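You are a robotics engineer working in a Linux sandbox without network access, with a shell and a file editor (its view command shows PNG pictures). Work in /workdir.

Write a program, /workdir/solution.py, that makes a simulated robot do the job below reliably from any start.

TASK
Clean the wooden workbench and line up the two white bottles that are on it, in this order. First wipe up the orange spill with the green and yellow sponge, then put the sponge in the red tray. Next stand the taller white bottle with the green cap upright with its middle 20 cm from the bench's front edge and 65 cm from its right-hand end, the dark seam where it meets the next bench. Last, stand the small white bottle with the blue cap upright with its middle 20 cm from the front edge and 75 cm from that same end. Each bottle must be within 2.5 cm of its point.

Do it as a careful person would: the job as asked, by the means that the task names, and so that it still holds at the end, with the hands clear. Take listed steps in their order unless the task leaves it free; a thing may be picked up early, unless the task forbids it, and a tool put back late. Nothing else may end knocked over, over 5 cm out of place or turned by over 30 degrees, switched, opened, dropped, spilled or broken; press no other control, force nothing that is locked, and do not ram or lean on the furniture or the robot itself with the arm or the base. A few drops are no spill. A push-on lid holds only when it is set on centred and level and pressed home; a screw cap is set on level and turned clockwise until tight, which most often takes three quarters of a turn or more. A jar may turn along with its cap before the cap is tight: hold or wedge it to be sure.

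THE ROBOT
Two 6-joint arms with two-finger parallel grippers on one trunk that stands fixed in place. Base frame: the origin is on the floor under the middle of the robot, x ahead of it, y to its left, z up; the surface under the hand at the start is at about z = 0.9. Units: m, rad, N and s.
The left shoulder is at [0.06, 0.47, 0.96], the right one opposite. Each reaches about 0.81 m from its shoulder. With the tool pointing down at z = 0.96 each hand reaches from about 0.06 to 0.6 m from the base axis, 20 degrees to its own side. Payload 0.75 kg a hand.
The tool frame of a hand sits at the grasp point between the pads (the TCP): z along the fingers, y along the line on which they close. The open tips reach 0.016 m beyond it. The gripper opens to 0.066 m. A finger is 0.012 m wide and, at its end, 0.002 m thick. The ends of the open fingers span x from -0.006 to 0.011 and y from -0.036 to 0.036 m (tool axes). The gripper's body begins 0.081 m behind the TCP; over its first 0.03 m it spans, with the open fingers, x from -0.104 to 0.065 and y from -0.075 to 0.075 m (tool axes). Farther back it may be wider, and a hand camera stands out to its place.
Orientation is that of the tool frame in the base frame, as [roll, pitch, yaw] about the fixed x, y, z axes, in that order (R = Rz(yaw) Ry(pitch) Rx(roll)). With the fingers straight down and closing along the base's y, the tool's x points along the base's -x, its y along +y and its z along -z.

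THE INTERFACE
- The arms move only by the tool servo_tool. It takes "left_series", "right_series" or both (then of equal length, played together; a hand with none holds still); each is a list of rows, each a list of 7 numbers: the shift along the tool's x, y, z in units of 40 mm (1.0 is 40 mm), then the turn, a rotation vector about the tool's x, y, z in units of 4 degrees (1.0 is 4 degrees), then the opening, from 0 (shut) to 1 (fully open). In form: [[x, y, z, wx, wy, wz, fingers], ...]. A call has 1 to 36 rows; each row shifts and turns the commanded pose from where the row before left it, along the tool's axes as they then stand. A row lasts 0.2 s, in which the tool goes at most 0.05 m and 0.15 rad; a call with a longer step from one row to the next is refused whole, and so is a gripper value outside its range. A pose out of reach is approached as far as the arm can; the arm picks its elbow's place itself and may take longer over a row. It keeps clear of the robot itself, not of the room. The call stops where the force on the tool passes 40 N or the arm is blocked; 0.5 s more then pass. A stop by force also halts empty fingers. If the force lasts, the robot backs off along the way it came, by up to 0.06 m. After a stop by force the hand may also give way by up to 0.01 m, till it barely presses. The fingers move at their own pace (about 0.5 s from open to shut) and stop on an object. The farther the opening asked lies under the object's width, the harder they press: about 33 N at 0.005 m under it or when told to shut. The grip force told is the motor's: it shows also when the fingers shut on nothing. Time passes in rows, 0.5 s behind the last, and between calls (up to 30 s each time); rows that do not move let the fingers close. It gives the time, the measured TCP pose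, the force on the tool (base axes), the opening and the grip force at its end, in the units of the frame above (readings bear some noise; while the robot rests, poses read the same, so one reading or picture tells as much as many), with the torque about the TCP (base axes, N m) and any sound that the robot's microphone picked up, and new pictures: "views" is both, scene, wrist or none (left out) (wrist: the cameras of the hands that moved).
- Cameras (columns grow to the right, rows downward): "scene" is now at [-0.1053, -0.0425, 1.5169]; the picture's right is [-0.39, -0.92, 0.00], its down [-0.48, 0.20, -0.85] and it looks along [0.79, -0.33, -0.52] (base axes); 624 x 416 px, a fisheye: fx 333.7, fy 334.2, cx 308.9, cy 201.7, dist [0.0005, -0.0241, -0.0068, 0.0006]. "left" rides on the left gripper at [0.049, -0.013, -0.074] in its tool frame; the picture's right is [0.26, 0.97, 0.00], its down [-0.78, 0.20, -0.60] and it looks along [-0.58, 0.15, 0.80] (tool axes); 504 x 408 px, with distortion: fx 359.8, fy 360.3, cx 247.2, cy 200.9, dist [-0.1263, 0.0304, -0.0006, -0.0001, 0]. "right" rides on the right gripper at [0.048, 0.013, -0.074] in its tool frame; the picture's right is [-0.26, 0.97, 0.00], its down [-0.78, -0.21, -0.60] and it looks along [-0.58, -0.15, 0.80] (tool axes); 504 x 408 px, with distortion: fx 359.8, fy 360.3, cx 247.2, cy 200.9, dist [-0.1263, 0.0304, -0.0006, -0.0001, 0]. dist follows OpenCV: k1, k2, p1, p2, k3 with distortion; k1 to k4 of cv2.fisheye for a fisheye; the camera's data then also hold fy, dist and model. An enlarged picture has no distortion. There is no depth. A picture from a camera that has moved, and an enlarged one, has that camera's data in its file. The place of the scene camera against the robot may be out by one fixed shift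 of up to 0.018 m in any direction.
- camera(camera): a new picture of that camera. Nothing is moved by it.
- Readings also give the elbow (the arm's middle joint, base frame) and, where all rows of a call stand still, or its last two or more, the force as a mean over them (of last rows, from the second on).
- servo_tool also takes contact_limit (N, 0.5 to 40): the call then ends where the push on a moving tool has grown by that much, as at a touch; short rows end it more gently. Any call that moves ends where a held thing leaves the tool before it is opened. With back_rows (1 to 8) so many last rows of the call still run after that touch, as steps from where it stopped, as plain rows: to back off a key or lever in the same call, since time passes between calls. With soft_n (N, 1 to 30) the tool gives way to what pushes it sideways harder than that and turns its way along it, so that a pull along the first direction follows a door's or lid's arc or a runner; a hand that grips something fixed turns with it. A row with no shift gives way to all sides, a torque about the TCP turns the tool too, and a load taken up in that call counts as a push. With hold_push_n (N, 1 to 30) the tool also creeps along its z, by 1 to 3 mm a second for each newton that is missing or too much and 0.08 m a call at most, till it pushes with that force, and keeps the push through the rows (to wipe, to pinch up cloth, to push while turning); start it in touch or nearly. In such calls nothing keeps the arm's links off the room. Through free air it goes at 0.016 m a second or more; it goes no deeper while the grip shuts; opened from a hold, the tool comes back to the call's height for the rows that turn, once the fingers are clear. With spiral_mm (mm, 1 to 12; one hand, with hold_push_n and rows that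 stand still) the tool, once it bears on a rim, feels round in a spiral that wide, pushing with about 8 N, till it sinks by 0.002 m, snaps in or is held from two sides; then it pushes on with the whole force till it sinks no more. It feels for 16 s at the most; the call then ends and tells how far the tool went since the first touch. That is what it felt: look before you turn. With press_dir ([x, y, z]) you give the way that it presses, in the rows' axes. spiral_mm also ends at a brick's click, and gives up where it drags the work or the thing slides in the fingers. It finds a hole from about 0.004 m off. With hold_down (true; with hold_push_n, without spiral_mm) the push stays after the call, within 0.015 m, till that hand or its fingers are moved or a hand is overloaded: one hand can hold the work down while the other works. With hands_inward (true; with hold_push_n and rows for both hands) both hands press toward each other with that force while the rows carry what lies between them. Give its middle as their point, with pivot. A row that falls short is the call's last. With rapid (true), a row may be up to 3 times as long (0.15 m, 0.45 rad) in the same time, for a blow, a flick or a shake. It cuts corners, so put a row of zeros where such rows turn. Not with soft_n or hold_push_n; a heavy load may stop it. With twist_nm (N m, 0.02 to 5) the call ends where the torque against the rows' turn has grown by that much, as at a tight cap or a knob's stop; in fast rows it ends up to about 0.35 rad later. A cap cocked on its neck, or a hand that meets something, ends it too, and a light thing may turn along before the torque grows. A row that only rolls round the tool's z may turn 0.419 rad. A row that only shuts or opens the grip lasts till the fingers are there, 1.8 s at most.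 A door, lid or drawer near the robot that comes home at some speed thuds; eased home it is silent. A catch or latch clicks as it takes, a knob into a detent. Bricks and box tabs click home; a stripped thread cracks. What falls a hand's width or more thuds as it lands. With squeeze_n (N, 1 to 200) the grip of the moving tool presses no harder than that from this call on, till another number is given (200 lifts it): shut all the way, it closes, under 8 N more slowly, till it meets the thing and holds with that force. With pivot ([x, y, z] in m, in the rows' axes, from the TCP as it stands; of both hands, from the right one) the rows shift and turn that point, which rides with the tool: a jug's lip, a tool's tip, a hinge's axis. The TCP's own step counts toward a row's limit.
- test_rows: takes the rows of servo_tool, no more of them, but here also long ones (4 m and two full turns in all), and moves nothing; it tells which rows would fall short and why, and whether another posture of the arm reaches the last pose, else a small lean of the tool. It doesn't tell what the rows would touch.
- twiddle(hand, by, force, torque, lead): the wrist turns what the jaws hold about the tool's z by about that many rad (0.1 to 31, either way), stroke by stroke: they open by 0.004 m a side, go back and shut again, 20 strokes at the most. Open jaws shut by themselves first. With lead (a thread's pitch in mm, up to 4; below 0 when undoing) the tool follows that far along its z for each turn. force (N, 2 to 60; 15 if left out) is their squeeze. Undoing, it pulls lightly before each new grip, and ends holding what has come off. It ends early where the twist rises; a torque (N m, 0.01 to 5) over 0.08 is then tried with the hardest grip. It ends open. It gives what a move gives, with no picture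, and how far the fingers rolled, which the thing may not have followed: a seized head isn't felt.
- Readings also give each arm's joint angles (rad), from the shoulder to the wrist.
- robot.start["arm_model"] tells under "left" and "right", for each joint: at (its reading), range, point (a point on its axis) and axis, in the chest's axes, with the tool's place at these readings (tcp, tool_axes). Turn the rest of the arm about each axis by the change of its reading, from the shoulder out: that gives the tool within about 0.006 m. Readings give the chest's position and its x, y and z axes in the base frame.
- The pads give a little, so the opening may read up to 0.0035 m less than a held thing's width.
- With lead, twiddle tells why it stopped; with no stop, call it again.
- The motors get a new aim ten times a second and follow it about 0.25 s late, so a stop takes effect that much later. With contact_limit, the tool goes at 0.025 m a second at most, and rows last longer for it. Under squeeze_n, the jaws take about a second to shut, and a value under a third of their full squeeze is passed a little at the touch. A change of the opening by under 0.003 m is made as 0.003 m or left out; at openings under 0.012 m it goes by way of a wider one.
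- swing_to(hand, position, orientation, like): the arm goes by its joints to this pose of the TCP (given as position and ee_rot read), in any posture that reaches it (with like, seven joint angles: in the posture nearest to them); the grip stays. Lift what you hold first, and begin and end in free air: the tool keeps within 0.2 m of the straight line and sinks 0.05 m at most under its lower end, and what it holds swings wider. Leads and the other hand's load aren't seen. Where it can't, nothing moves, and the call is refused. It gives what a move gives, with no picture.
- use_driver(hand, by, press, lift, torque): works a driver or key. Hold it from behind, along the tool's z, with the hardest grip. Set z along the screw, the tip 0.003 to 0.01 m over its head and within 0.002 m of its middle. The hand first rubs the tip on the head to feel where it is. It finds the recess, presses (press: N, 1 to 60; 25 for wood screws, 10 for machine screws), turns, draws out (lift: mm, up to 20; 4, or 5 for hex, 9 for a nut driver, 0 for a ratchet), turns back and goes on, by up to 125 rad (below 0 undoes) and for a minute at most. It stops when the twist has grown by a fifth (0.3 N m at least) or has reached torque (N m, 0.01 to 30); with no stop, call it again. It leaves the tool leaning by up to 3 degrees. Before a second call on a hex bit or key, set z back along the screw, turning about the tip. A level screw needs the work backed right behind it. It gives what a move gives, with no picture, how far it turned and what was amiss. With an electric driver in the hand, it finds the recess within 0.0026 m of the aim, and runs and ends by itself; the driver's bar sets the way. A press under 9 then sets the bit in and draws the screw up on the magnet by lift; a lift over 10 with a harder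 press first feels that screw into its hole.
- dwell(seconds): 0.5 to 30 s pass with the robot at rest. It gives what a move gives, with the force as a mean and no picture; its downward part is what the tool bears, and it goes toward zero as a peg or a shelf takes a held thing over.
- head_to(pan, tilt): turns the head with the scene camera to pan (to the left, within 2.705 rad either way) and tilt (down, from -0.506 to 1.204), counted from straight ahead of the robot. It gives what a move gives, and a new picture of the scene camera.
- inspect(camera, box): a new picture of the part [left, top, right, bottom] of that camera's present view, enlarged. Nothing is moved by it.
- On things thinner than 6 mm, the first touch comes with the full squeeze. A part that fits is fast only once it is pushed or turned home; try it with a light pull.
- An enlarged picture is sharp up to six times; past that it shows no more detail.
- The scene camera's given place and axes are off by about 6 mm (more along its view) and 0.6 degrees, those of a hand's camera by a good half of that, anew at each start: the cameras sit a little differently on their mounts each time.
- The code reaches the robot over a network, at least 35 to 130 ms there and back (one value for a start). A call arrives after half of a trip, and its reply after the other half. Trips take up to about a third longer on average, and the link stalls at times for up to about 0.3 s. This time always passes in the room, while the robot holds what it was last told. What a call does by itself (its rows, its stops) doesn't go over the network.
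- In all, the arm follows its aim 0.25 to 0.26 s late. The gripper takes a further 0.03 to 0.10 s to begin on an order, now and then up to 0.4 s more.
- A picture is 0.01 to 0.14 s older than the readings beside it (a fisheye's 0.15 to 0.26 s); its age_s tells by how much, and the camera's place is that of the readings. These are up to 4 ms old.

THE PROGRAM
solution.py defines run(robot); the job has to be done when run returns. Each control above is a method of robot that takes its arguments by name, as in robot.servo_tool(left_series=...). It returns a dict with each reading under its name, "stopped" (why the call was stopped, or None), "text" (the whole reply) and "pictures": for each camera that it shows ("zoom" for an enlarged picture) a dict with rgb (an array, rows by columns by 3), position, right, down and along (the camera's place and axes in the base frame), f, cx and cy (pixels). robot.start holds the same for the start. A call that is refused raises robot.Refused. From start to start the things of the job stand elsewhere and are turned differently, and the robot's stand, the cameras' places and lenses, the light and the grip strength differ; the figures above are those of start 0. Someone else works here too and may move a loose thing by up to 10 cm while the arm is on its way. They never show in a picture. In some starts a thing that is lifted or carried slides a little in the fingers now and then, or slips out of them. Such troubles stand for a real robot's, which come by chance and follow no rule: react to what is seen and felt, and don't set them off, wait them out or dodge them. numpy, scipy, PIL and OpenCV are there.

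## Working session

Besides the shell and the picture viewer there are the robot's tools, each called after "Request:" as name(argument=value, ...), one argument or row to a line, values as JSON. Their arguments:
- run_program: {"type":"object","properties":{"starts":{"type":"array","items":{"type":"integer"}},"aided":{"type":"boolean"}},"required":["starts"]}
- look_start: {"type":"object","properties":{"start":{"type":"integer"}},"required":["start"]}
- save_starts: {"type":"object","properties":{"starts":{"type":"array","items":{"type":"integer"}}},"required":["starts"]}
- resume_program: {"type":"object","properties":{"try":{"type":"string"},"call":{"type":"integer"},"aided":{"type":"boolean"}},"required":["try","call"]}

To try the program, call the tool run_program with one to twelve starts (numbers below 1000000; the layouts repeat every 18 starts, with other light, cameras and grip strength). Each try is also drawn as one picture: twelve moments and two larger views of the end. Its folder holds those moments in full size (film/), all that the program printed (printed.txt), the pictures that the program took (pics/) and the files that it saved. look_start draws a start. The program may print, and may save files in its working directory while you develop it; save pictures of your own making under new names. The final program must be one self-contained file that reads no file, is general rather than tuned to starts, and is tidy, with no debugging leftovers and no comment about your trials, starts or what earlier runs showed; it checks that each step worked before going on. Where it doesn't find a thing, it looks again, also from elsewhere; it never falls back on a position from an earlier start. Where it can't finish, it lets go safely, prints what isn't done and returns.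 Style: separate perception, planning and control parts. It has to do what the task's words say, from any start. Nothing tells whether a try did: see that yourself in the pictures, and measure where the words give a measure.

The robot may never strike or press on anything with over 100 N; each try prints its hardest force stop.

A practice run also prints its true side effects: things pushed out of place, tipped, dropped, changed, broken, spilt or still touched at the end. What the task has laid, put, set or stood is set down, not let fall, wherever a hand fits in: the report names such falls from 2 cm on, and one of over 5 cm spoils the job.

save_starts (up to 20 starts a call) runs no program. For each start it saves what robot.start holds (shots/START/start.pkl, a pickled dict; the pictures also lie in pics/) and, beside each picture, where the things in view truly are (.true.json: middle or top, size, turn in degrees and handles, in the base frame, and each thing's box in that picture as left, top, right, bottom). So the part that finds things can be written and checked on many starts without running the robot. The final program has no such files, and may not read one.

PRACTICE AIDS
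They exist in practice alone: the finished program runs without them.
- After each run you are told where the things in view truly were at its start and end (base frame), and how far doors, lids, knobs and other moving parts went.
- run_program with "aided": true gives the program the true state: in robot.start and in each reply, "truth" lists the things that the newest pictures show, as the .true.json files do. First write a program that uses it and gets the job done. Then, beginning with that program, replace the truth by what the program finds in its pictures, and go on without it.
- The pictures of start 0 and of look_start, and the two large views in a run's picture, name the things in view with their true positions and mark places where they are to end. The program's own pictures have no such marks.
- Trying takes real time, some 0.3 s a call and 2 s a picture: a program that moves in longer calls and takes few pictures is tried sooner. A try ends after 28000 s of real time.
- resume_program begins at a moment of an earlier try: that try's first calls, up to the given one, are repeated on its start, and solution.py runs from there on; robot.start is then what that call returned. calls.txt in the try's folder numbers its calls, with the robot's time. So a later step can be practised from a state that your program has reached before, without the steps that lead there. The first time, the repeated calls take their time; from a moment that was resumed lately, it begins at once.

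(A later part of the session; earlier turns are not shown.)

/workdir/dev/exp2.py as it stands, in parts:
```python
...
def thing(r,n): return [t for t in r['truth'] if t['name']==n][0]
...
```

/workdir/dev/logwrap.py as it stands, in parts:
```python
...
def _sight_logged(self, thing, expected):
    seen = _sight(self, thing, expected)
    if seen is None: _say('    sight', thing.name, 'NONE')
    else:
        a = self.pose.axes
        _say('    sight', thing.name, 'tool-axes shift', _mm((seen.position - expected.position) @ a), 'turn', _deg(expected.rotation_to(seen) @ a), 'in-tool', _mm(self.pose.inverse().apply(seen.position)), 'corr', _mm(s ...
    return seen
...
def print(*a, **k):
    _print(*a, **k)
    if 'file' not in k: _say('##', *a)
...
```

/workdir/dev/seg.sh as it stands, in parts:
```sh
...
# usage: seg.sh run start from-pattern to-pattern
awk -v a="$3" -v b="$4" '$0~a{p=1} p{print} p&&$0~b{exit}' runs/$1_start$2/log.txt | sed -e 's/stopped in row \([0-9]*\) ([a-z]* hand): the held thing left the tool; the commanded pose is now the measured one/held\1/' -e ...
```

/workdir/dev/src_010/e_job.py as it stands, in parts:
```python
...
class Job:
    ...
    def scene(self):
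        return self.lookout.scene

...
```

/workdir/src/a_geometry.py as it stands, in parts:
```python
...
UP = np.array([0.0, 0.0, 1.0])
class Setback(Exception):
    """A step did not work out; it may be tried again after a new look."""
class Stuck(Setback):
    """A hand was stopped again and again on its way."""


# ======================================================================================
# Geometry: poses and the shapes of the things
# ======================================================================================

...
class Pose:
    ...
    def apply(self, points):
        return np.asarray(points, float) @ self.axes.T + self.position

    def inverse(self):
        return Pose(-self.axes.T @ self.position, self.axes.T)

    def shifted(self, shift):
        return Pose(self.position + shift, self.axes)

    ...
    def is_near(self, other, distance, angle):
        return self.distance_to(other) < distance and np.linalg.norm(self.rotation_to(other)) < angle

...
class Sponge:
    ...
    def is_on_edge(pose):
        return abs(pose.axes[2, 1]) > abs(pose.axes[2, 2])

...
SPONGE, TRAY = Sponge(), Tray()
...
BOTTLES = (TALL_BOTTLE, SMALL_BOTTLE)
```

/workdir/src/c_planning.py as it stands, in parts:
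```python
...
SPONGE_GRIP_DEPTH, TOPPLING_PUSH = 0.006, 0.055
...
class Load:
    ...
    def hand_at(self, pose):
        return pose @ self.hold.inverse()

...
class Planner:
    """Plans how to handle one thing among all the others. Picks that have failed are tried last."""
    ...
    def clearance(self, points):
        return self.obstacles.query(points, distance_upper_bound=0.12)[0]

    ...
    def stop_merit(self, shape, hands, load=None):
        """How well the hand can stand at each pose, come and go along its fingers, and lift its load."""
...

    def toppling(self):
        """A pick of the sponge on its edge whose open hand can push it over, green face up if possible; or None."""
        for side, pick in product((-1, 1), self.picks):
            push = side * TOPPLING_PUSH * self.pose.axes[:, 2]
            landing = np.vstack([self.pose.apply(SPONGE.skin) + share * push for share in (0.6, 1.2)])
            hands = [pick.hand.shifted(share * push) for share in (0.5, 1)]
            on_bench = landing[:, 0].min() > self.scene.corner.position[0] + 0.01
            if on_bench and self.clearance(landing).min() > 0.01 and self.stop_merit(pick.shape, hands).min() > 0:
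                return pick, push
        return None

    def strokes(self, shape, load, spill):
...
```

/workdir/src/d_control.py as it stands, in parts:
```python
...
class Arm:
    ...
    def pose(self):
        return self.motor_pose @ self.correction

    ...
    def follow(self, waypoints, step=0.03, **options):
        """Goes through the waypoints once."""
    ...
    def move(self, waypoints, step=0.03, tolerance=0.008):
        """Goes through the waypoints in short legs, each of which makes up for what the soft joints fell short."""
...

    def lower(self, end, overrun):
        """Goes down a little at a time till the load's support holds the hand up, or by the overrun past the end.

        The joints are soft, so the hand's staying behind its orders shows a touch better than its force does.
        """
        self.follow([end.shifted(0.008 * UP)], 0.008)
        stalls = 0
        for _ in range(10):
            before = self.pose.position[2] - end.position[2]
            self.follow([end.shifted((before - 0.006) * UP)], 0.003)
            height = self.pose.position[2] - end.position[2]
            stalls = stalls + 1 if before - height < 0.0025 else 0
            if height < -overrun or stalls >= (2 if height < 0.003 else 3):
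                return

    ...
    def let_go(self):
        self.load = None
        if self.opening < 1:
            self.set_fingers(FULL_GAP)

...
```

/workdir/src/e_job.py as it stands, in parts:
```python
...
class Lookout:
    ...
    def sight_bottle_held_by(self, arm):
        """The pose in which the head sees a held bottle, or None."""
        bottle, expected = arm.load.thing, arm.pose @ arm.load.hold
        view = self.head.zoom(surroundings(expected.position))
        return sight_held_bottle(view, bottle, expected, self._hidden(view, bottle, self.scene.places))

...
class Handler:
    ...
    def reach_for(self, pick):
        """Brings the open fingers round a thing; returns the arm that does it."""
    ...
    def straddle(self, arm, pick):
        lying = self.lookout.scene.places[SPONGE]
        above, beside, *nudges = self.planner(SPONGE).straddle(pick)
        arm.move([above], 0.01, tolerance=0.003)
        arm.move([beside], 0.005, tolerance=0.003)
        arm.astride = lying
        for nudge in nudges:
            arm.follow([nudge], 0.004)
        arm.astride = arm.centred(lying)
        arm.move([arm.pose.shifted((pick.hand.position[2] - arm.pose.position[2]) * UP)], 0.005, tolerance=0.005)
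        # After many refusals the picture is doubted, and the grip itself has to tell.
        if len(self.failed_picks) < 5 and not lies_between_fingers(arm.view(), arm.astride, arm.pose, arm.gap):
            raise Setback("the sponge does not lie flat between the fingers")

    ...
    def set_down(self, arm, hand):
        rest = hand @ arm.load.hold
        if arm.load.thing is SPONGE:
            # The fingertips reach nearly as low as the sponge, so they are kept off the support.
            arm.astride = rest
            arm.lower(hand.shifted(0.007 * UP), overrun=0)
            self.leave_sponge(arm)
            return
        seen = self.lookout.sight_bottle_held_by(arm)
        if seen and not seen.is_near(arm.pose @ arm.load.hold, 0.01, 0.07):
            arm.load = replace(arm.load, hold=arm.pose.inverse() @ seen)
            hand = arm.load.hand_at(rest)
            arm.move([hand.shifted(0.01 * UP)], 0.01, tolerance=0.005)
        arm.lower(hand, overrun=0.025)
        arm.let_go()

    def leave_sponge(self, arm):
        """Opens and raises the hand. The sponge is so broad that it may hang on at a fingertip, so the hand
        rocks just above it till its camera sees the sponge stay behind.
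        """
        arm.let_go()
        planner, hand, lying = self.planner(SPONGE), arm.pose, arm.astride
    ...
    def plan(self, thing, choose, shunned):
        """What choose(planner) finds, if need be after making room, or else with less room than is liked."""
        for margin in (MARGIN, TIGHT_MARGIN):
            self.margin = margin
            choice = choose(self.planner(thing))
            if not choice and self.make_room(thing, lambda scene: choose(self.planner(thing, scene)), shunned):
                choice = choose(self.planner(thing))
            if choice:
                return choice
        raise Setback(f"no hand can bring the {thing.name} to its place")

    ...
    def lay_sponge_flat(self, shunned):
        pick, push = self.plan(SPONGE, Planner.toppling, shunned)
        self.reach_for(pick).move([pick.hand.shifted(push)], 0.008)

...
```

Request:
run_program(
  starts=[69,1011,1027,1031,1032,1010],
  aided=true,
)

```text
start 69: the program ran to its end; ended at 157 s after 135 calls; force stops 0; side effects: none; picture: runs/044_start69/film.png
truly, at the start (base frame, m): sponge middle [0.313, -0.24, 0.916]; red tray middle [0.457, -0.224, 0.922], turned 85.0 degrees; tyre sealant bottle middle [0.474, 0.118, 0.965], turned -84.0 degrees; tyre bench top top [0.368, 0.02, 0.9], turned -90.0 degrees; thread lock bottle middle [0.39, 0.141, 0.945], turned -27.0 degrees; tube patch middle [0.3, -0.32, 0.901], turned 90.0 degrees; tube patch middle [0.32, -0.36, 0.901], turned 90.0 degrees; tube patch middle [0.3, -0.4, 0.901], turned 90.0 degrees; air hose middle [0.637, 0.044, 0.912]
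truly, at the end (base frame, m): sponge middle [0.454, -0.239, 0.92]; red tray middle [0.457, -0.224, 0.922], turned 85.0 degrees; tyre sealant bottle middle [0.421, -0.079, 0.965], turned -48.0 degrees; tyre bench top top [0.368, 0.02, 0.9], turned -90.0 degrees; thread lock bottle middle [0.42, 0.019, 0.945], turned -26.0 degrees; half-filled inner tube middle [0.4, -0.58, 0.915], turned 130.0 degrees; tube patch middle [0.3, -0.4, 0.901], turned 90.0 degrees; scooter wheel middle [0.37, 0.62, 0.925], turned -70.0 degrees; tube patch middle [0.32, -0.36, 0.901], turned 90.0 degrees; tube patch middle [0.3, -0.32, 0.901], turned 90.0 degrees; rubber mallet middle [0.545, 0.32, 0.929], turned 90.0 degrees; patch press start button middle [0.593, -0.6, 0.93], slid to -0.0 (shut 0.0, open 0.003); patch press power switch middle [0.581, -0.655, 0.924], turned to -0.0 degrees (shut 0.0, open 50.0); half-filled inner tube middle [0.36, -0.85, 0.915], turned 130.0 degrees
truly, parts that move: patch press start button slides from 0 (shut) to 3 (open) mm: -0 at the start, -0 to -0 on the way, -0 at the end; patch press power switch turns from 0 (shut) to 50 (open) degrees: -0 at the start, -0 to -0 on the way, -0 at the end; tyre inflator vent button slides from 0 (shut) to 3 (open) mm: -0 at the start, -0 to -0 on the way, -0 at the end; tyre inflator fill button slides from 0 (shut) to 3 (open) mm: -0 at the start, -0 to -0 on the way, -0 at the end; tyre inflator pressure dial turns from 0 (shut) to 120 (open) degrees: -0 at the start, -0 to -0 on the way, -0 at the end; bead breaker lever turns from 0 (shut) to 70 (open) degrees: -0 at the start, -0 to -0 on the way, -0 at the end; compressor power switch turns from 0 (shut) to 50 (open) degrees: -0 at the start, -0 to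 -0 on the way, -0 at the end; compressor drain valve turns from 0 (shut) to 90 (open) degrees: -0 at the start, -0 to -0 on the way, -0 at the end
The job is done.

start 1011: the program ran to its end; ended at 167 s after 143 calls; force stops 0; side effects: none; picture: runs/044_start1011/film.png
truly, at the start (base frame, m): sponge middle [0.272, -0.16, 0.916]; red tray middle [0.446, -0.335, 0.922], turned -94.0 degrees; tyre sealant bottle middle [0.433, 0.192, 0.965], turned 91.0 degrees; tyre bench top top [0.368, 0.02, 0.9], turned -90.0 degrees; thread lock bottle middle [0.365, 0.185, 0.945], turned 148.0 degrees; tube patch middle [0.3, -0.32, 0.901], turned 90.0 degrees; tube patch middle [0.32, -0.36, 0.901], turned 90.0 degrees; tube patch middle [0.3, -0.4, 0.901], turned 90.0 degrees; air hose middle [0.637, 0.043, 0.912]; air chuck middle [0.71, -0.085, 0.957], turned -90.0 degrees; rubber mallet middle [0.545, 0.32, 0.929], turned 90.0 degrees
truly, at the end (base frame, m): sponge middle [0.446, -0.352, 0.92]; red tray middle [0.446, -0.335, 0.922], turned -94.0 degrees; tyre sealant bottle middle [0.408, -0.078, 0.965], turned 156.0 degrees; tyre bench top top [0.368, 0.02, 0.9], turned -90.0 degrees; thread lock bottle middle [0.417, 0.008, 0.945], turned 159.0 degrees; half-filled inner tube middle [0.4, -0.58, 0.915], turned 130.0 degrees; tube patch middle [0.3, -0.4, 0.901], turned 90.0 degrees; scooter wheel middle [0.37, 0.62, 0.925], turned -70.0 degrees; tube patch middle [0.32, -0.36, 0.901], turned 90.0 degrees; tube patch middle [0.3, -0.32, 0.901], turned 90.0 degrees; rubber mallet middle [0.545, 0.32, 0.929], turned 90.0 degrees; patch press start button middle [0.593, -0.6, 0.93], slid to -0.0 (shut 0.0, open 0.003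); patch press power switch middle [0.58, -0.655, 0.924], turned to -0.0 degrees (shut 0.0, open 50.0); half-filled inner tube middle [0.36, -0.85, 0.915], turned 130.0 degrees
truly, parts that move: patch press start button slides from 0 (shut) to 3 (open) mm: -0 at the start, -0 to -0 on the way, -0 at the end; patch press power switch turns from 0 (shut) to 50 (open) degrees: -0 at the start, -0 to -0 on the way, -0 at the end; tyre inflator vent button slides from 0 (shut) to 3 (open) mm: -0 at the start, -0 to -0 on the way, -0 at the end; tyre inflator fill button slides from 0 (shut) to 3 (open) mm: -0 at the start, -0 to -0 on the way, -0 at the end; tyre inflator pressure dial turns from 0 (shut) to 120 (open) degrees: -0 at the start, -0 to -0 on the way, -0 at the end; bead breaker lever turns from 0 (shut) to 70 (open) degrees: -0 at the start, -0 to -0 on the way, -0 at the end; compressor power switch turns from 0 (shut) to 50 (open) degrees: -0 at the start, -0 to -0 on the way, -0 at the end; compressor drain valve turns from 0 (shut) to 90 (open) degrees: -0 at the start, -0 to -0 on the way, -0 at the end
The job is done.

start 1027: the program ran to its end; ended at 359 s after 290 calls; force stops 2, the hardest at 40 N; side effects: sponge tipped; picture: runs/044_start1027/film.png
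truly, at the start (base frame, m): sponge middle [0.261, 0.021, 0.916]; red tray middle [0.45, -0.18, 0.922], turned 90.0 degrees; tyre sealant bottle middle [0.428, 0.266, 0.965], turned -68.0 degrees; tyre bench top top [0.368, 0.12, 0.9], turned -90.0 degrees; thread lock bottle middle [0.323, 0.281, 0.945], turned -138.0 degrees; tube patch middle [0.3, -0.22, 0.901], turned 90.0 degrees; tube patch middle [0.32, -0.26, 0.901], turned 90.0 degrees; tube patch middle [0.3, -0.3, 0.901], turned 90.0 degrees; air hose middle [0.637, 0.143, 0.912]; rubber mallet middle [0.545, 0.42, 0.929], turned 90.0 degrees
truly, at the end (base frame, m): sponge middle [0.452, -0.212, 0.92]; red tray middle [0.444, -0.182, 0.922], turned 92.0 degrees; tyre sealant bottle middle [0.413, 0.02, 0.965], turned -82.0 degrees; tyre bench top top [0.368, 0.12, 0.9], turned -90.0 degrees; thread lock bottle middle [0.423, 0.118, 0.945], turned -157.0 degrees; half-filled inner tube middle [0.4, -0.48, 0.915], turned 130.0 degrees; tube patch middle [0.3, -0.3, 0.901], turned 90.0 degrees; half-filled inner tube middle [0.36, -0.75, 0.915], turned 130.0 degrees; rubber mallet middle [0.545, 0.42, 0.929], turned 90.0 degrees; tube patch middle [0.32, -0.26, 0.901], turned 90.0 degrees; scooter wheel middle [0.37, 0.72, 0.925], turned -70.0 degrees; patch press power switch middle [0.58, -0.555, 0.924], turned to -0.0 degrees (shut 0.0, open 50.0); patch press start button middle [0.593, -0.5, 0.93], slid to -0.0 (shut 0.0, open 0.003); tube patch middle [0.3, -0.22, 0.901], turned 90.0 degrees
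truly, parts that move: patch press power switch turns from 0 (shut) to 50 (open) degrees: -0 at the start, -0 to -0 on the way, -0 at the end; patch press start button slides from 0 (shut) to 3 (open) mm: -0 at the start, -0 to -0 on the way, -0 at the end; tyre inflator vent button slides from 0 (shut) to 3 (open) mm: -0 at the start, -0 to -0 on the way, -0 at the end; tyre inflator fill button slides from 0 (shut) to 3 (open) mm: -0 at the start, -0 to -0 on the way, -0 at the end; tyre inflator pressure dial turns from 0 (shut) to 120 (open) degrees: -0 at the start, -0 to -0 on the way, -0 at the end; bead breaker lever turns from 0 (shut) to 70 (open) degrees: -0 at the start, -0 to -0 on the way, -0 at the end; compressor power switch turns from 0 (shut) to 50 (open) degrees: -0 at the start, -0 to -0 on the way, -0 at the end
Setback: the sponge does not lie flat between the fingers.
The job is done.

start 1031: the program ran to its end; ended at 265 s after 226 calls; force stops 0; side effects: none; picture: runs/044_start1031/film.png
truly, at the start (base frame, m): sponge middle [0.408, -0.208, 0.916]; red tray middle [0.475, -0.354, 0.922], turned -7.0 degrees; tyre sealant bottle middle [0.515, 0.1, 0.965], turned 126.0 degrees; tyre bench top top [0.418, 0.02, 0.9], turned -90.0 degrees; thread lock bottle middle [0.299, 0.128, 0.945], turned 60.0 degrees; tube patch middle [0.35, -0.32, 0.901], turned 90.0 degrees; tube patch middle [0.37, -0.36, 0.901], turned 90.0 degrees; tube patch middle [0.35, -0.4, 0.901], turned 90.0 degrees; air hose middle [0.687, 0.044, 0.912]
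truly, at the end (base frame, m): sponge middle [0.486, -0.358, 0.92]; red tray middle [0.475, -0.355, 0.922], turned -6.0 degrees; tyre sealant bottle middle [0.466, -0.089, 0.965], turned 124.0 degrees; tyre bench top top [0.418, 0.02, 0.9], turned -90.0 degrees; thread lock bottle middle [0.468, 0.012, 0.945], turned 78.0 degrees; tube patch middle [0.35, -0.4, 0.901], turned 90.0 degrees; half-filled inner tube middle [0.45, -0.58, 0.915], turned 130.0 degrees; tube patch middle [0.37, -0.36, 0.901], turned 90.0 degrees; scooter wheel middle [0.42, 0.62, 0.925], turned -70.0 degrees; tube patch middle [0.35, -0.32, 0.901], turned 90.0 degrees; rubber mallet middle [0.595, 0.32, 0.929], turned 90.0 degrees; half-filled inner tube middle [0.41, -0.85, 0.915], turned 130.0 degrees; patch press start button middle [0.643, -0.6, 0.93], slid to -0.0 (shut 0.0, open 0.003)
truly, parts that move: patch press start button slides from 0 (shut) to 3 (open) mm: -0 at the start, -0 to -0 on the way, -0 at the end; patch press power switch turns from 0 (shut) to 50 (open) degrees: -0 at the start, -0 to -0 on the way, -0 at the end; tyre inflator vent button slides from 0 (shut) to 3 (open) mm: -0 at the start, -0 to -0 on the way, -0 at the end; tyre inflator fill button slides from 0 (shut) to 3 (open) mm: -0 at the start, -0 to -0 on the way, -0 at the end; bead breaker lever turns from 0 (shut) to 70 (open) degrees: -0 at the start, -0 to -0 on the way, -0 at the end; compressor power switch turns from 0 (shut) to 50 (open) degrees: -0 at the start, -0 to -0 on the way, -0 at the end; tyre inflator pressure dial turns from 0 (shut) to 120 (open) degrees: -0 at the start, -0 to -0 on the way, -0 at the end
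Setback: the sponge does not lie flat between the fingers.
The job is done.

start 1032: the program ran to its end; ended at 160 s after 134 calls; force stops 0; side effects: none; picture: runs/044_start1032/film.png
truly, at the start (base frame, m): sponge middle [0.351, -0.063, 0.916]; red tray middle [0.481, -0.232, 0.922], turned -9.0 degrees; tyre sealant bottle middle [0.502, 0.095, 0.965], turned -90.0 degrees; tyre bench top top [0.418, 0.02, 0.9], turned -90.0 degrees; thread lock bottle middle [0.317, 0.088, 0.945], turned 66.0 degrees; tube patch middle [0.35, -0.32, 0.901], turned 90.0 degrees; tube patch middle [0.37, -0.36, 0.901], turned 90.0 degrees; tube patch middle [0.35, -0.4, 0.901], turned 90.0 degrees
truly, at the end (base frame, m): sponge middle [0.467, -0.235, 0.92]; red tray middle [0.481, -0.232, 0.922], turned -9.0 degrees; tyre sealant bottle middle [0.468, -0.086, 0.965], turned -86.0 degrees; tyre bench top top [0.418, 0.02, 0.9], turned -90.0 degrees; thread lock bottle middle [0.472, 0.016, 0.945], turned 80.0 degrees; tube patch middle [0.35, -0.4, 0.901], turned 90.0 degrees; half-filled inner tube middle [0.45, -0.58, 0.915], turned 130.0 degrees; tube patch middle [0.37, -0.36, 0.901], turned 90.0 degrees; scooter wheel middle [0.42, 0.62, 0.925], turned -70.0 degrees; tube patch middle [0.35, -0.32, 0.901], turned 90.0 degrees; rubber mallet middle [0.595, 0.32, 0.929], turned 90.0 degrees; half-filled inner tube middle [0.41, -0.85, 0.915], turned 130.0 degrees; patch press start button middle [0.643, -0.6, 0.93], slid to -0.0 (shut 0.0, open 0.003)
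truly, parts that move: patch press power switch turns from 0 (shut) to 50 (open) degrees: -0 at the start, -0 to -0 on the way, -0 at the end; patch press start button slides from 0 (shut) to 3 (open) mm: -0 at the start, -0 to -0 on the way, -0 at the end; tyre inflator vent button slides from 0 (shut) to 3 (open) mm: -0 at the start, -0 to -0 on the way, -0 at the end; tyre inflator fill button slides from 0 (shut) to 3 (open) mm: -0 at the start, -0 to -0 on the way, -0 at the end; tyre inflator pressure dial turns from 0 (shut) to 120 (open) degrees: -0 at the start, -0 to -0 on the way, -0 at the end; bead breaker lever turns from 0 (shut) to 70 (open) degrees: -0 at the start, -0 to -0 on the way, -0 at the end; compressor power switch turns from 0 (shut) to 50 (open) degrees: -0 at the start, -0 to -0 on the way, -0 at the end
The job is done.

start 1010: the program ran to its end; ended at 157 s after 141 calls; force stops 1, the hardest at 40 N; side effects: none; picture: runs/044_start1010/film.png
truly, at the start (base frame, m): sponge middle [0.449, -0.091, 0.916]; red tray middle [0.455, -0.283, 0.922], turned 74.0 degrees; tyre sealant bottle middle [0.457, 0.163, 0.965], turned 166.0 degrees; tyre bench top top [0.368, 0.07, 0.9], turned -90.0 degrees; thread lock bottle middle [0.356, 0.157, 0.945], turned 57.0 degrees; tube patch middle [0.3, -0.27, 0.901], turned 90.0 degrees; tube patch middle [0.32, -0.31, 0.901], turned 90.0 degrees; tube patch middle [0.3, -0.35, 0.901], turned 90.0 degrees; air hose middle [0.637, 0.093, 0.912]; rubber mallet middle [0.545, 0.37, 0.929], turned 90.0 degrees
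truly, at the end (base frame, m): sponge middle [0.453, -0.286, 0.92]; red tray middle [0.455, -0.282, 0.922], turned 73.0 degrees; tyre sealant bottle middle [0.409, -0.029, 0.965], turned 148.0 degrees; tyre bench top top [0.368, 0.07, 0.9], turned -90.0 degrees; thread lock bottle middle [0.423, 0.068, 0.945], turned 40.0 degrees; half-filled inner tube middle [0.4, -0.53, 0.915], turned 130.0 degrees; tube patch middle [0.3, -0.35, 0.901], turned 90.0 degrees; tube patch middle [0.32, -0.31, 0.901], turned 90.0 degrees; scooter wheel middle [0.37, 0.67, 0.925], turned -70.0 degrees; tube patch middle [0.3, -0.27, 0.901], turned 90.0 degrees; rubber mallet middle [0.545, 0.37, 0.929], turned 90.0 degrees; half-filled inner tube middle [0.36, -0.8, 0.915], turned 130.0 degrees; patch press start button middle [0.593, -0.55, 0.93], slid to -0.0 (shut 0.0, open 0.003); patch press power switch middle [0.58, -0.605, 0.924], turned to -0.0 degrees (shut 0.0, open 50.0)
truly, parts that move: patch press start button slides from 0 (shut) to 3 (open) mm: -0 at the start, -0 to -0 on the way, -0 at the end; patch press power switch turns from 0 (shut) to 50 (open) degrees: -0 at the start, -0 to -0 on the way, -0 at the end; bead breaker lever turns from 0 (shut) to 70 (open) degrees: -0 at the start, -0 to -0 on the way, -0 at the end; tyre inflator vent button slides from 0 (shut) to 3 (open) mm: -0 at the start, -0 to -0 on the way, -0 at the end; tyre inflator fill button slides from 0 (shut) to 3 (open) mm: -0 at the start, -0 to -0 on the way, -0 at the end; tyre inflator pressure dial turns from 0 (shut) to 120 (open) degrees: -0 at the start, -0 to -0 on the way, -0 at the end; compressor power switch turns from 0 (shut) to 50 (open) degrees: -0 at the start, -0 to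 -0 on the way, -0 at the end
The job is done.
```

```bash
cd /workdir/dev && python3 ev.py 044_start1010 | grep -v held | cut -c1-150; echo; sed -n 14,150p ../runs/044_start1027/log.txt | grep -E "spong |##|survey|sight|STOP" | sed -E 's/ F\[[^]]*\]//; s/, /,/g; s/stopped in row/row/; s/tool-axes //' | cut -c1-175 | head -75
```

```text
== 044_start1010
   43 ser rub<rub_over r8 | STOP stopped in row 7 (right hand): the force on the tool passed its limit at 40 N (the re
   58 ser lower<set_down r3 | red t [0.456,-0.282,0.922] 0
   122 ser rise<take l2 | small [0.357,0.159,0.961] 0
   ## The job is done.

17 cam view<sight
    sight sponge shift [-7.1,-0.1,8.5] turn [2.3,0.1,-6.3] in-tool [-0.8,-2.8,94.6] corr [0.0,0.0,0.0] [0.0,0.0,0.0]
21 cam view<sight
    sight sponge shift [-1.8,2.2,-1.2] turn [-0.0,-0.4,-0.6] in-tool [4.2,3.6,55.6] corr [7.1,-3.7,-8.6] [-2.3,-0.1,6.3]
26 ser straddle<reach_for r3 t33 p[0.249,0.036,0.952] g0.066/0.0 | spong [0.272,0.021,0.918] 0.934
27 ser straddle<reach_for r3 t34 p[0.256,0.034,0.947] g0.066/0.0 | spong [0.274,0.021,0.916] 0.932
28 ser straddle<reach_for r3 t35 p[0.261,0.033,0.946] g0.066/0.0 | spong [0.275,0.021,0.916] 0.932
29 ser straddle<reach_for r4 t37 p[0.267,0.032,0.943] g0.066/0.0 | spong [0.277,0.021,0.918] 0.936
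30 ser straddle<reach_for r4 t38 p[0.273,0.032,0.939] g0.066/0.1 | spong [0.279,0.021,0.921] 0.945
31 ser move<straddle r4 t40 p[0.274,0.035,0.928] g0.066/0.1 | spong [0.283,0.021,0.923] 0.953
32 ser move<straddle r2 t41 p[0.272,0.032,0.919] g0.066/0.0 | spong [0.278,0.02,0.933] 0.965
## Setback: the sponge does not lie flat between the fingers.
40 cam view<sight
    sight sponge NONE
47 cam view<sight
    sight sponge NONE
54 cam view<sight
    sight sponge NONE
62 cam view<sight
    sight sponge NONE
69 cam view<sight
    sight sponge NONE
77 cam view<sight
    sight sponge NONE
82 ins zoom<survey
83 ins zoom<survey
84 ins zoom<survey
85 ins zoom<survey
86 ins zoom<survey
    survey {'small': ([0.325,0.282],0),'tall ': ([0.429,0.266],0),'red t': ([0.452,-0.181],0),'spong': ([0.278,0.02],89)} corner [0.2192,-0.6309]
92 cam view<sight
    sight sponge shift [8.1,-0.6,-5.9] turn [1.8,1.0,-1.2] in-tool [18.0,1.0,94.8] corr [0.0,0.0,0.0] [0.0,0.0,0.0]
96 cam view<sight
    sight sponge shift [-1.5,-0.4,3.2] turn [0.0,1.1,-0.2] in-tool [9.8,0.0,76.2] corr [-6.3,-2.7,5.7] [-1.8,-1.0,1.2]
98 ser move<lay_sponge_flat l4 t117 p[0.31,0.03,0.96] g0.066/0.3 | spong [0.288,0.022,0.935] 0.97
99 ser move<lay_sponge_flat l4 t118 p[0.335,0.032,0.959] g0.066/0.0 | spong [0.306,0.025,0.931] 0.963
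100 ser park<clear_hands l6 t120 p[0.331,0.063,1.028] g0.066/0.0 | spong [0.328,0.029,0.916] 0.932
103 ins zoom<survey
104 ins zoom<survey
105 ins zoom<survey
106 ins zoom<survey
107 ins zoom<survey
    survey {'small': ([0.325,0.282],0),'tall ': ([0.429,0.266],0),'red t': ([0.452,-0.181],0),'spong': ([0.329,0.029],179)} corner [0.2192,-0.6309]
116 cam view<sight
    sight sponge shift [0.7,-4.1,10.8] turn [2.3,1.8,-5.5] in-tool [5.9,-4.2,96.6] corr [0.0,0.0,0.0] [0.0,0.0,0.0]
118 cam view<sight
    sight sponge shift [-1.8,1.7,-1.4] turn [0.3,-0.8,-0.3] in-tool [3.2,0.7,59.4] corr [2.1,-0.2,-11.0] [-2.3,-1.8,5.5]
126 ser straddle<reach_for r2 t156 p[0.318,0.035,0.948] g0.066/0.1 | spong [0.334,0.03,0.916] 0.933
127 ser straddle<reach_for r3 t157 p[0.325,0.036,0.944] g0.066/0.0 | spong [0.337,0.031,0.916] 0.933
128 ser straddle<reach_for r3 t158 p[0.33,0.037,0.941] g0.066/0.0 | spong [0.338,0.032,0.917] 0.934
129 ser straddle<reach_for r4 t160 p[0.334,0.038,0.937] g0.066/0.1 | spong [0.339,0.033,0.918] 0.935
130 ser straddle<reach_for r4 t161 p[0.338,0.039,0.932] g0.066/0.0 | spong [0.341,0.034,0.917] 0.935
131 ser move<straddle r3 t162 p[0.339,0.039,0.918] g0.066/0.1 | spong [0.342,0.035,0.916] 0.932
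133 ser set_fingers<grip r2 t164 p[0.338,0.039,0.918] g0.030/12.1 | spong [0.342,0.035,0.916] 0.933
134 ser rise<take r2 t165 p[0.338,0.038,0.932] g0.030/11.4 | spong [0.341,0.034,0.929] 0.947
```

View /workdir/runs/044_start1027/film.png

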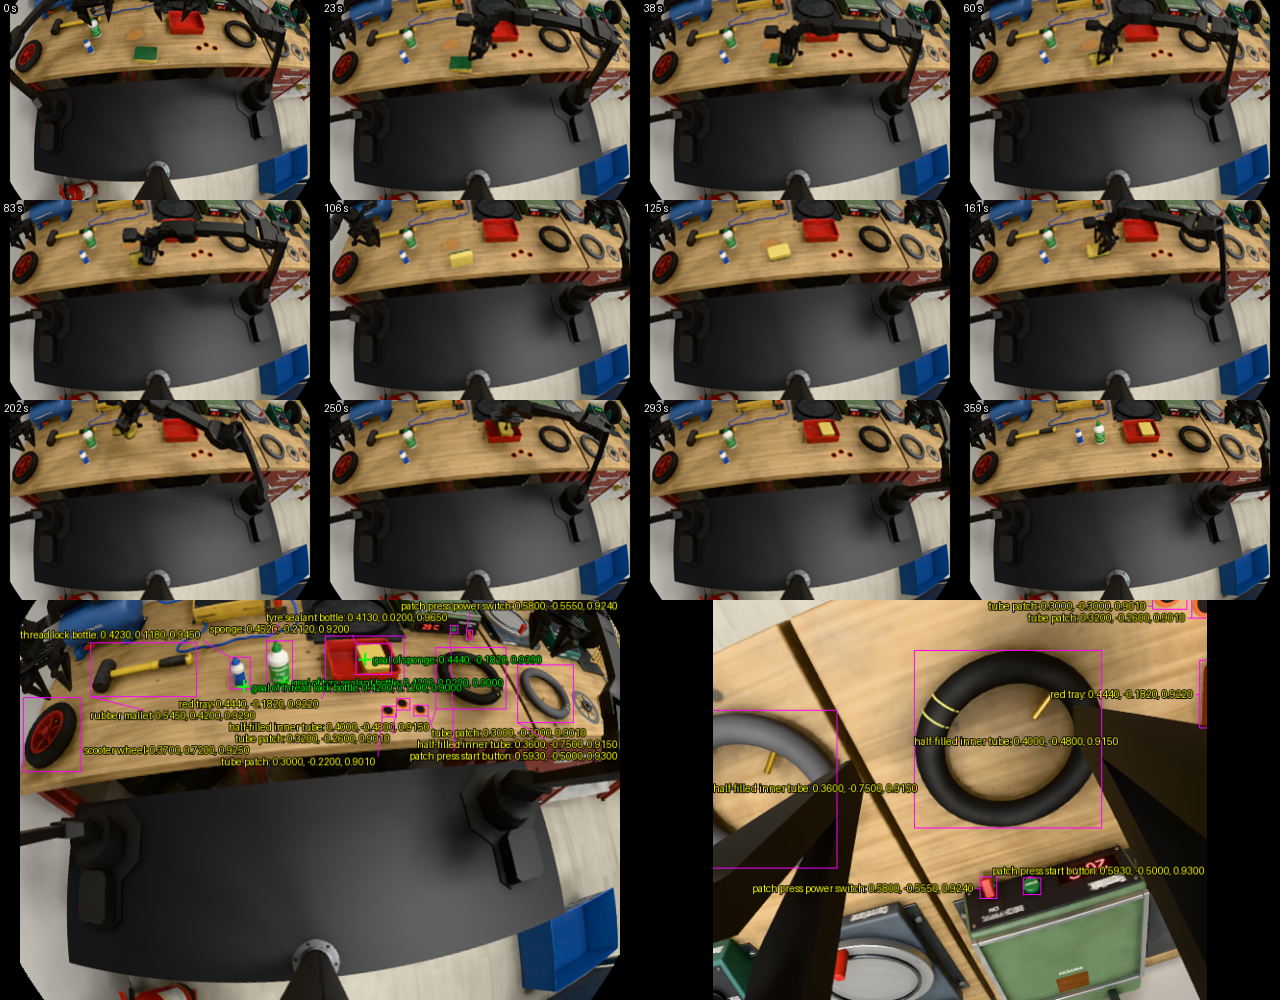

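```bash
cd /workdir/dev && cat > t34.py <<'EOF'
import sys,re,glob,ast
# the sponge's roll (top above its flat height, mm) after each nudge, and how the attempt ended
for d in sorted(sum((glob.glob(f'/workdir/runs/{a}_*') for a in sys.argv[1:]),[])):
    try: L=open(d+'/log.txt').read().split('\n')
    except OSError: continue
    top=0.932; seq=[]; out=[]
    for line in L:
        m=re.search(r'spong (\[.*?\]) ([\d.]+)',line)
        if m: top=float(m.group(2))
        if ' ser straddle<' in line: seq.append(str(round((top-0.932)*1000)))
        elif seq and 'move<straddle' in line: seq.append('v'+str(round((top-0.932)*1000)))
        elif seq and ('<grip' in line or line.startswith('##') or 'let_go' in line or 'leave_sponge' in line):
            bad='<grip' not in line and 'lie flat' in line
            out.append((max(int(x.lstrip('v')) for x in seq),bad,' '.join(seq))); seq=[]
    n=len(out)
    for mx,bad,s in out:
        if mx>=7 or bad: print(d.split('/')[-1],'REFUSED' if bad else 'ok     ',s)
    globals()['N']=globals().get('N',0)+n
print(N)
EOF
python3 t34.py 033 034 035 036 043 044; sed -n 14,60p ../runs/044_start1031/log.txt | grep -E "spong |##|survey|sight|STOP" | sed -E 's/ F\[[^]]*\]//; s/, /,/g; s/stopped in row/row/; s/tool-axes //' | cut -c1-150 | head -20
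```

```text
035_start70 REFUSED 0 0 0 0 0 0 v2
035_start73 ok      0 0 0 2 7 12 v0
036_start59 ok      0 3 3 4 4 7 v7
043_start1027 ok      0 1 0 1 8 15 v14 v0
044_start1027 REFUSED 0 2 0 0 4 13 v21 v33
044_start1031 REFUSED 0 0 2 4 5 9 v37
47
16 cam view<sight
    sight sponge shift [-4.9,11.6,-1.1] turn [0.3,-3.0,-0.7] in-tool [-0.5,11.1,84.6] corr [0.0,0.0,0.0] [0.0,0.0,0.0]
18 cam view<sight
    sight sponge shift [0.9,2.2,-1.2] turn [-0.4,0.0,-0.2] in-tool [4.8,1.4,57.8] corr [0.6,-12.1,1.3] [-0.3,3.0,0.7]
24 ser straddle<reach_for r2 t26 p[0.406,-0.189,0.949] g0.066/0.0 | spong [0.41,-0.212,0.916] 0.932
25 ser straddle<reach_for r3 t27 p[0.408,-0.195,0.95] g0.066/0.0 | spong [0.411,-0.215,0.917] 0.934
26 ser straddle<reach_for r3 t28 p[0.41,-0.202,0.95] g0.066/0.1 | spong [0.413,-0.218,0.918] 0.936
27 ser straddle<reach_for r4 t30 p[0.412,-0.206,0.947] g0.066/0.1 | spong [0.413,-0.22,0.918] 0.937
28 ser straddle<reach_for r4 t31 p[0.412,-0.212,0.944] g0.066/0.1 | spong [0.413,-0.221,0.92] 0.941
29 ser move<straddle r4 t32 p[0.414,-0.211,0.932] g0.066/0.0 | spong [0.411,-0.227,0.935] 0.969
30 cam view<straddle | spong [0.41,-0.216,0.933] 0.967
## Setback: the sponge does not lie flat between the fingers.
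31 ser leave_sponge<clear_hands r2 t34 p[0.412,-0.212,0.96] g0.066/0.0 | spong [0.41,-0.221,0.933] 0.965 | red t [0.475,-0.355,0.922] 0
32 ser move<leave_sponge r4 t35 p[0.415,-0.212,0.968] g0.066/0.0 | spong [0.41,-0.222,0.933] 0.965
37 cam view<sight
    sight sponge NONE
44 cam view<sight
    sight sponge NONE
51 cam view<sight
    sight sponge NONE
```

```bash
cd /workdir/dev && cat > t35.py <<'EOF'
import sys,re,glob,ast,numpy as np
# height of the leading fingertip (mm, from the pose beside the sponge) after each nudge, against the sponge's roll
lean=np.array([0.4,0.4,0.4,0.32,0.22,0.11,0]); rows=[]
for d in sorted(sum((glob.glob(f'/workdir/runs/{a}_*') for a in sys.argv[1:]),[])):
    try: L=open(d+'/log.txt').read().split('\n')
    except OSError: continue
    top=0.932; z=None; seq=[]; tops=[]
    for line in L:
        m=re.search(r'spong (\[.*?\]) ([\d.]+)',line)
        if m: top=float(m.group(2))
        m=re.search(r' p(\[.*?\])',line)
        if ' ser straddle<' in line:
            if not seq: seq=[z]
            seq.append(ast.literal_eval(m.group(1))[2]); tops.append(top)
            if len(seq)==7:
                tip=(np.array(seq)-0.033*np.sin(lean)-0.0185*np.cos(lean))*1000; rows.append((round((tops[-1]-0.932)*1000),d.split('/')[-1],np.round(tip-tip[0]).astype(int)[1:].tolist())); seq=[]; tops=[]
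        if m: z=ast.literal_eval(m.group(1))[2]
rows.sort()
R=np.array([r[0] for r in rows]); T=np.array([r[2] for r in rows])
print('plan  [-1,-1,-2,-2,-3,-5]'); 
for lo,hi in ((-9,2),(3,5),(6,99)):
    k=(R>=lo)&(R<=hi); print('roll',lo,hi,'n',k.sum(),'mean tip',T[k].mean(0).round(1),'rise after contact',(T[k,-1]-T[k,1:-1].min(1)).mean().round(1))
for r in rows[-9:]: print(r)
print('corr',np.corrcoef(R,T[:,-1]-T[:,1])[0,1])
EOF
python3 t35.py 033 034 035 036 043 044; cat only_pick.py depth_test.py | head -90
```

```text
plan  [-1,-1,-2,-2,-3,-5]
roll -9 2 n 41 mean tip [-3.4 -2.2 -2.5 -2.3 -3.5 -5.5] rise after contact -1.6
roll 3 5 n 1 mean tip [-1.  0. -2. -2. -3. -5.] rise after contact -2.0
roll 6 99 n 5 mean tip [-3.4 -1.8 -2.  -0.4 -0.2 -0.6] rise after contact 2.2
(0, '044_start1031', [-3, -3, -1, -1, -1, -1])
(0, '044_start1032', [-3, -3, -4, -4, -5, -6])
(0, '044_start69', [-5, 0, 0, 0, -1, -2])
(3, '044_start1027', [-1, 0, -2, -2, -3, -5])
(7, '036_start59', [-3, 1, 2, 3, 3, 3])
(9, '044_start1031', [-4, -4, -1, 2, 2, 2])
(12, '035_start73', [-3, -3, -4, -3, -2, -3])
(13, '044_start1027', [-4, -1, -4, -2, -2, -3])
(15, '043_start1027', [-3, -2, -3, -2, -2, -2])
corr 0.4261961068160335

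# ---- development: only the sponge's pick, with the true geometry of each stage ----
_straddle_plan = Planner.straddle
def _straddle_logged(self, pick):
    poses = _straddle_plan(self, pick)
    lead = int(np.sign(-poses[0].axes[2, 1]))
    _say('    plan lead', lead, 'across', np.round(lead * pick.hand.axes[:, 1], 2).tolist(), 'tilt', int(np.degrees(np.pi - pick.hand.lean)), 'sponge', np.round(self.pose.position, 4).tolist())
    _state['lead'], _state['pose'], _state['across'] = lead, self.pose, lead * pick.hand.axes[:, 1]
    return poses
_state = {}
Planner.straddle = _straddle_logged
_follow = Arm.follow
def _follow_logged(self, *a, **k):
    import sys
    _follow(self, *a, **k)
    if 'straddle' in (sys._getframe(1).f_code.co_name, sys._getframe(2).f_code.co_name):
        p, ac = _state['pose'], _state['across']; t = _proxy[0].truth.get('sponge')
        tips = [fingertip(self.pose, s * _state['lead']) - p.position for s in (1, -1)]
        _say('      tips out/depth', [(round((s * tip @ ac - 0.0325) * 1000, 1), round((0.016 - tip[2]) * 1000, 1)) for s, tip in zip((1, -1), tips)].__repr__().replace('np.float64', ''), 'sponge', t and (round(float((t['centre'] - p.position) @ ac * 1000), 1), t['top_z']))
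Arm.follow = _follow_logged
def _wipe(self):
    handler = self.handler
    handler.take(handler.plan(SPONGE, lambda planner: planner.wiping_pick(self.residue), self.kept_free))
    raise StopAsyncIteration
Job.wipe = _wipe
_run2 = run
def run(robot):
    with suppress(StopAsyncIteration): _run2(robot)

# ---- development: repeats the straddle at several depths ----
_BASE = STRADDLE
_state = dict(n=0)
def _straddle_alt(self, pick):
    _, breadth, height = SPONGE.extent(self.pose)
    def led_by(side):
        across, poses = side * pick.hand.axes[:, 1], []
        for i, (outside, depth, lean) in enumerate(_BASE):
            depth += _state['delta'] * (i > 0)
            hand = leant(pick.hand, side * lean)
            point = self.pose.position + (breadth / 2 + outside) * across + (height / 2 - depth) * UP
            poses.append(hand.shifted(point - fingertip(hand, side)))
        return poses
    def score(side):
        m = self.merit(pick.shape, led_by(side), pick.load)
        back = (self.pose.position - _state['home']) @ (side * pick.hand.axes[:, 1])
        return (m.min() > -0.1) * (10 + 5 * np.sign(back)) + m.mean()
    _state['lead'] = max((1, -1), key=score)
    return led_by(_state['lead'])
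Planner.straddle = _straddle_alt
_lbf = lies_between_fingers
def lies_between_fingers(view, expected, hand, gap):
    ok = _lbf(view, expected, hand, gap)
    seen = sight_from_hand(view, SPONGE, expected, hand, gap, search=False); dents = None
    if seen:
        bare = view.colours.mask("wood") | view.colours.mask("red"); dents = []
        for s in (1, -1):
            k = s * _state['lead'] * np.sign(seen.axes[:, 1] @ hand.axes[:, 1])
            top = view.silhouette(seen.apply(slab(0.05, 0.03, 0.001, (0.016,)) + (0, k * 0.0155, 0)))
            dents.append(round(float((top & bare).sum() / top.sum()), 3))
    t = _proxy[0].truth.get('sponge')
    _say('RESULT', _state['delta'], 'ok' if ok else 'REFUSED', 'lead', _state['lead'], 'dents', dents, 'roll', seen and round(float(seen.axes[2, 1]), 2), 'top', t and t['top_z'], 'call', _proxy[0].n)
    cv2.imwrite(f'straddle_{_state["n"]}.jpg', view.rgb[..., ::-1])
    return ok
def run(robot):
    _proxy.append(_Proxy(robot)); job = Job(_proxy[0]); h = job.handler
    first = int(abs(robot.start['left_position'][0]) * 1e4) % 4
    for n in range(8):
        _state['n'], _state['delta'] = n, (0.0, 0.004, 0.0, 0.0)[(n + first + n // 4) % 4]
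        try:
            job.look(); h.failed_picks.clear()
            _state.setdefault('home', job.lookout.scene.places[SPONGE].position)
            pick = h.planner(SPONGE).wiping_pick(job.residue) or h.planner(SPONGE).picks[0]
            h.reach_for(pick)
        except (Setback, IndexError) as e:
            _say('##', e)
    job.look(); _log.close()
```

```bash
cd /workdir && cp -r src dev/src_044 && python3 - <<'EOF'
def sub(path, old, new):
    s=open(path).read(); assert s.count(old)==1,(path,old); open(path,'w').write(s.replace(old,new))
sub('src/a_geometry.py','''    """A hand was stopped again and again on its way."""
''','''    """A hand was stopped again and again on its way."""


class NoPlan(Setback):
    """No hand can do a step, even after making room."""
''')
sub('src/c_planning.py','''    def toppling(self):
        """A pick of the sponge on its edge whose open hand can push it over, green face up if possible; or None."""
        for side, pick in product((-1, 1), self.picks):
            push = side * TOPPLING_PUSH * self.pose.axes[:, 2]
            landing = np.vstack([self.pose.apply(SPONGE.skin) + share * push for share in (0.6, 1.2)])
            hands = [pick.hand.shifted(share * push) for share in (0.5, 1)]
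            on_bench = landing[:, 0].min() > self.scene.corner.position[0] + 0.01
            if on_bench and self.clearance(landing).min() > 0.01 and self.stop_merit(pick.shape, hands).min() > 0:
                return pick, push
        return None
''','''    def toppling(self, green_up=True):
        """A pick of the sponge on its edge whose open hand can push it over, and that push; or None."""
        push = (-1 if green_up else 1) * TOPPLING_PUSH * self.pose.axes[:, 2]
        landing = np.vstack([self.pose.apply(SPONGE.skin) + share * push for share in (0.6, 1.2)])
        if landing[:, 0].min() > self.scene.corner.position[0] + 0.01 and self.clearance(landing).min() > 0.01:
            for pick in self.picks:
                if self.stop_merit(pick.shape, [pick.hand.shifted(share * push) for share in (0.5, 1)]).min() > 0:
                    return pick, push
        return None
''')
sub('src/d_control.py','''    def lower(self, end, overrun):''','''    def sink_to(self, end):
        """Takes a small step in which the hand never rises, and repeats it if friction keeps the hand up."""
        for _ in range(2):
            self.follow([end.shifted(min(self.pose.position[2] - end.position[2], 0) * UP)], 0.004)
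            if self.pose.position[2] < end.position[2] + 0.002:
                return

    def lower(self, end, overrun):''')
sub('src/e_job.py','''        for nudge in nudges:
            arm.follow([nudge], 0.004)
''','''        for nudge in nudges:
            arm.sink_to(nudge)  # A fingertip that rises would roll the sponge over.
''')
sub('src/e_job.py','''        rest = hand @ arm.load.hold
        if arm.load.thing is SPONGE:
            # The fingertips reach nearly as low as the sponge, so they are kept off the support.
            arm.astride = rest
            arm.lower(hand.shifted(0.007 * UP), overrun=0)
            self.leave_sponge(arm)
            return
        seen = self.lookout.sight_bottle_held_by(arm)
        if seen and not seen.is_near(arm.pose @ arm.load.hold, 0.01, 0.07):
            arm.load = replace(arm.load, hold=arm.pose.inverse() @ seen)
            hand = arm.load.hand_at(rest)
            arm.move([hand.shifted(0.01 * UP)], 0.01, tolerance=0.005)
        arm.lower(hand, overrun=0.025)
        arm.let_go()
''','''        rest = hand @ arm.load.hold
        if arm.load.thing in BOTTLES:
            self.allow_for_slip(arm, rest)
            arm.lower(arm.load.hand_at(rest), overrun=0.025)
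        elif SPONGE.is_on_edge(rest):
            arm.lower(hand, overrun=0.003)
        else:
            # The fingertips reach nearly as low as the flat sponge, so they are kept off the support.
            arm.astride = rest
            arm.lower(hand.shifted(0.007 * UP), overrun=0)
            self.leave_sponge(arm)
        arm.let_go()

    def allow_for_slip(self, arm, rest):
        """Brings a bottle that has slid or turned in the fingers back over its rest."""
        seen = self.lookout.sight_bottle_held_by(arm)
        if seen and not seen.is_near(arm.pose @ arm.load.hold, 0.01, 0.07):
            arm.load = replace(arm.load, hold=arm.pose.inverse() @ seen)
            arm.move([arm.load.hand_at(rest).shifted(0.01 * UP)], 0.01, tolerance=0.005)
''')
sub('src/e_job.py','''        raise Setback(f"no hand can bring the {thing.name} to its place")''','''        raise NoPlan(f"no hand can bring the {thing.name} to its place")''')
sub('src/e_job.py','''        pick, push = self.plan(SPONGE, Planner.toppling, shunned)
        self.reach_for(pick)''','''        """Pushes the sponge over from its edge, so that its green face is up again if that can be done at all."""
        try:
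            pick, push = self.plan(SPONGE, Planner.toppling, shunned)
        except NoPlan:
            pick, push = self.plan(SPONGE, partial(Planner.toppling, green_up=False), shunned)
        self.reach_for(pick)''')
EOF
dev/build.sh dev/logwrap.py && echo built; for d in runs/040_* runs/041_* runs/044_start1027 runs/044_start1031; do awk -v d=$d '/survey \{/ && /spong.: \(\[[^]]*\], (8[0-9]|9[0-9])\)/ {print d, prev; exit} /^[0-9]+ ser/ {prev=$1" "$3}' $d/log.txt; done
```

```text
built
runs/040_start1013 74 park<clear_hands
runs/040_start73 118 park<clear_hands
runs/041_start1021 261 park<clear_hands
runs/041_start73 79 park<clear_hands
runs/044_start1027 81 park<clear_hands
runs/044_start1031 75 park<clear_hands
```

Request:
resume_program(
  try="044_start1027",
  call=81,
  aided=true,
)

```text
start 1027: the program ran to its end; ended at 339 s after 206 calls; force stops 0; side effects: none; picture: runs/045_start1027/film.png
truly, at the start (base frame, m): sponge middle [0.261, 0.021, 0.916]; red tray middle [0.45, -0.18, 0.922], turned 90.0 degrees; tyre sealant bottle middle [0.428, 0.266, 0.965], turned -68.0 degrees; tyre bench top top [0.368, 0.12, 0.9], turned -90.0 degrees; thread lock bottle middle [0.323, 0.281, 0.945], turned -138.0 degrees; tube patch middle [0.3, -0.22, 0.901], turned 90.0 degrees; tube patch middle [0.32, -0.26, 0.901], turned 90.0 degrees; tube patch middle [0.3, -0.3, 0.901], turned 90.0 degrees; air hose middle [0.637, 0.143, 0.912]; rubber mallet middle [0.545, 0.42, 0.929], turned 90.0 degrees
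truly, at the end (base frame, m): sponge middle [0.45, -0.192, 0.92]; red tray middle [0.45, -0.18, 0.922], turned 90.0 degrees; tyre sealant bottle middle [0.419, 0.016, 0.965], turned -72.0 degrees; tyre bench top top [0.368, 0.12, 0.9], turned -90.0 degrees; thread lock bottle middle [0.421, 0.117, 0.945], turned -158.0 degrees; half-filled inner tube middle [0.4, -0.48, 0.915], turned 130.0 degrees; tube patch middle [0.3, -0.3, 0.901], turned 90.0 degrees; half-filled inner tube middle [0.36, -0.75, 0.915], turned 130.0 degrees; rubber mallet middle [0.545, 0.42, 0.929], turned 90.0 degrees; tube patch middle [0.32, -0.26, 0.901], turned 90.0 degrees; scooter wheel middle [0.37, 0.72, 0.925], turned -70.0 degrees; patch press power switch middle [0.58, -0.555, 0.924], turned to -0.0 degrees (shut 0.0, open 50.0); patch press start button middle [0.593, -0.5, 0.93], slid to -0.0 (shut 0.0, open 0.003); tube patch middle [0.3, -0.22, 0.901], turned 90.0 degrees
truly, parts that move: patch press power switch turns from 0 (shut) to 50 (open) degrees: -0 at the start, -0 to -0 on the way, -0 at the end; patch press start button slides from 0 (shut) to 3 (open) mm: -0 at the start, -0 to -0 on the way, -0 at the end; tyre inflator vent button slides from 0 (shut) to 3 (open) mm: -0 at the start, -0 to -0 on the way, -0 at the end; tyre inflator fill button slides from 0 (shut) to 3 (open) mm: -0 at the start, -0 to -0 on the way, -0 at the end; tyre inflator pressure dial turns from 0 (shut) to 120 (open) degrees: -0 at the start, -0 to -0 on the way, -0 at the end; bead breaker lever turns from 0 (shut) to 70 (open) degrees: -0 at the start, -0 to -0 on the way, -0 at the end; compressor power switch turns from 0 (shut) to 50 (open) degrees: -0 at the start, -0 to -0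 on the way, -0 at the end
Setback: the hand's camera does not see the sponge where it was.
The job is done.
```

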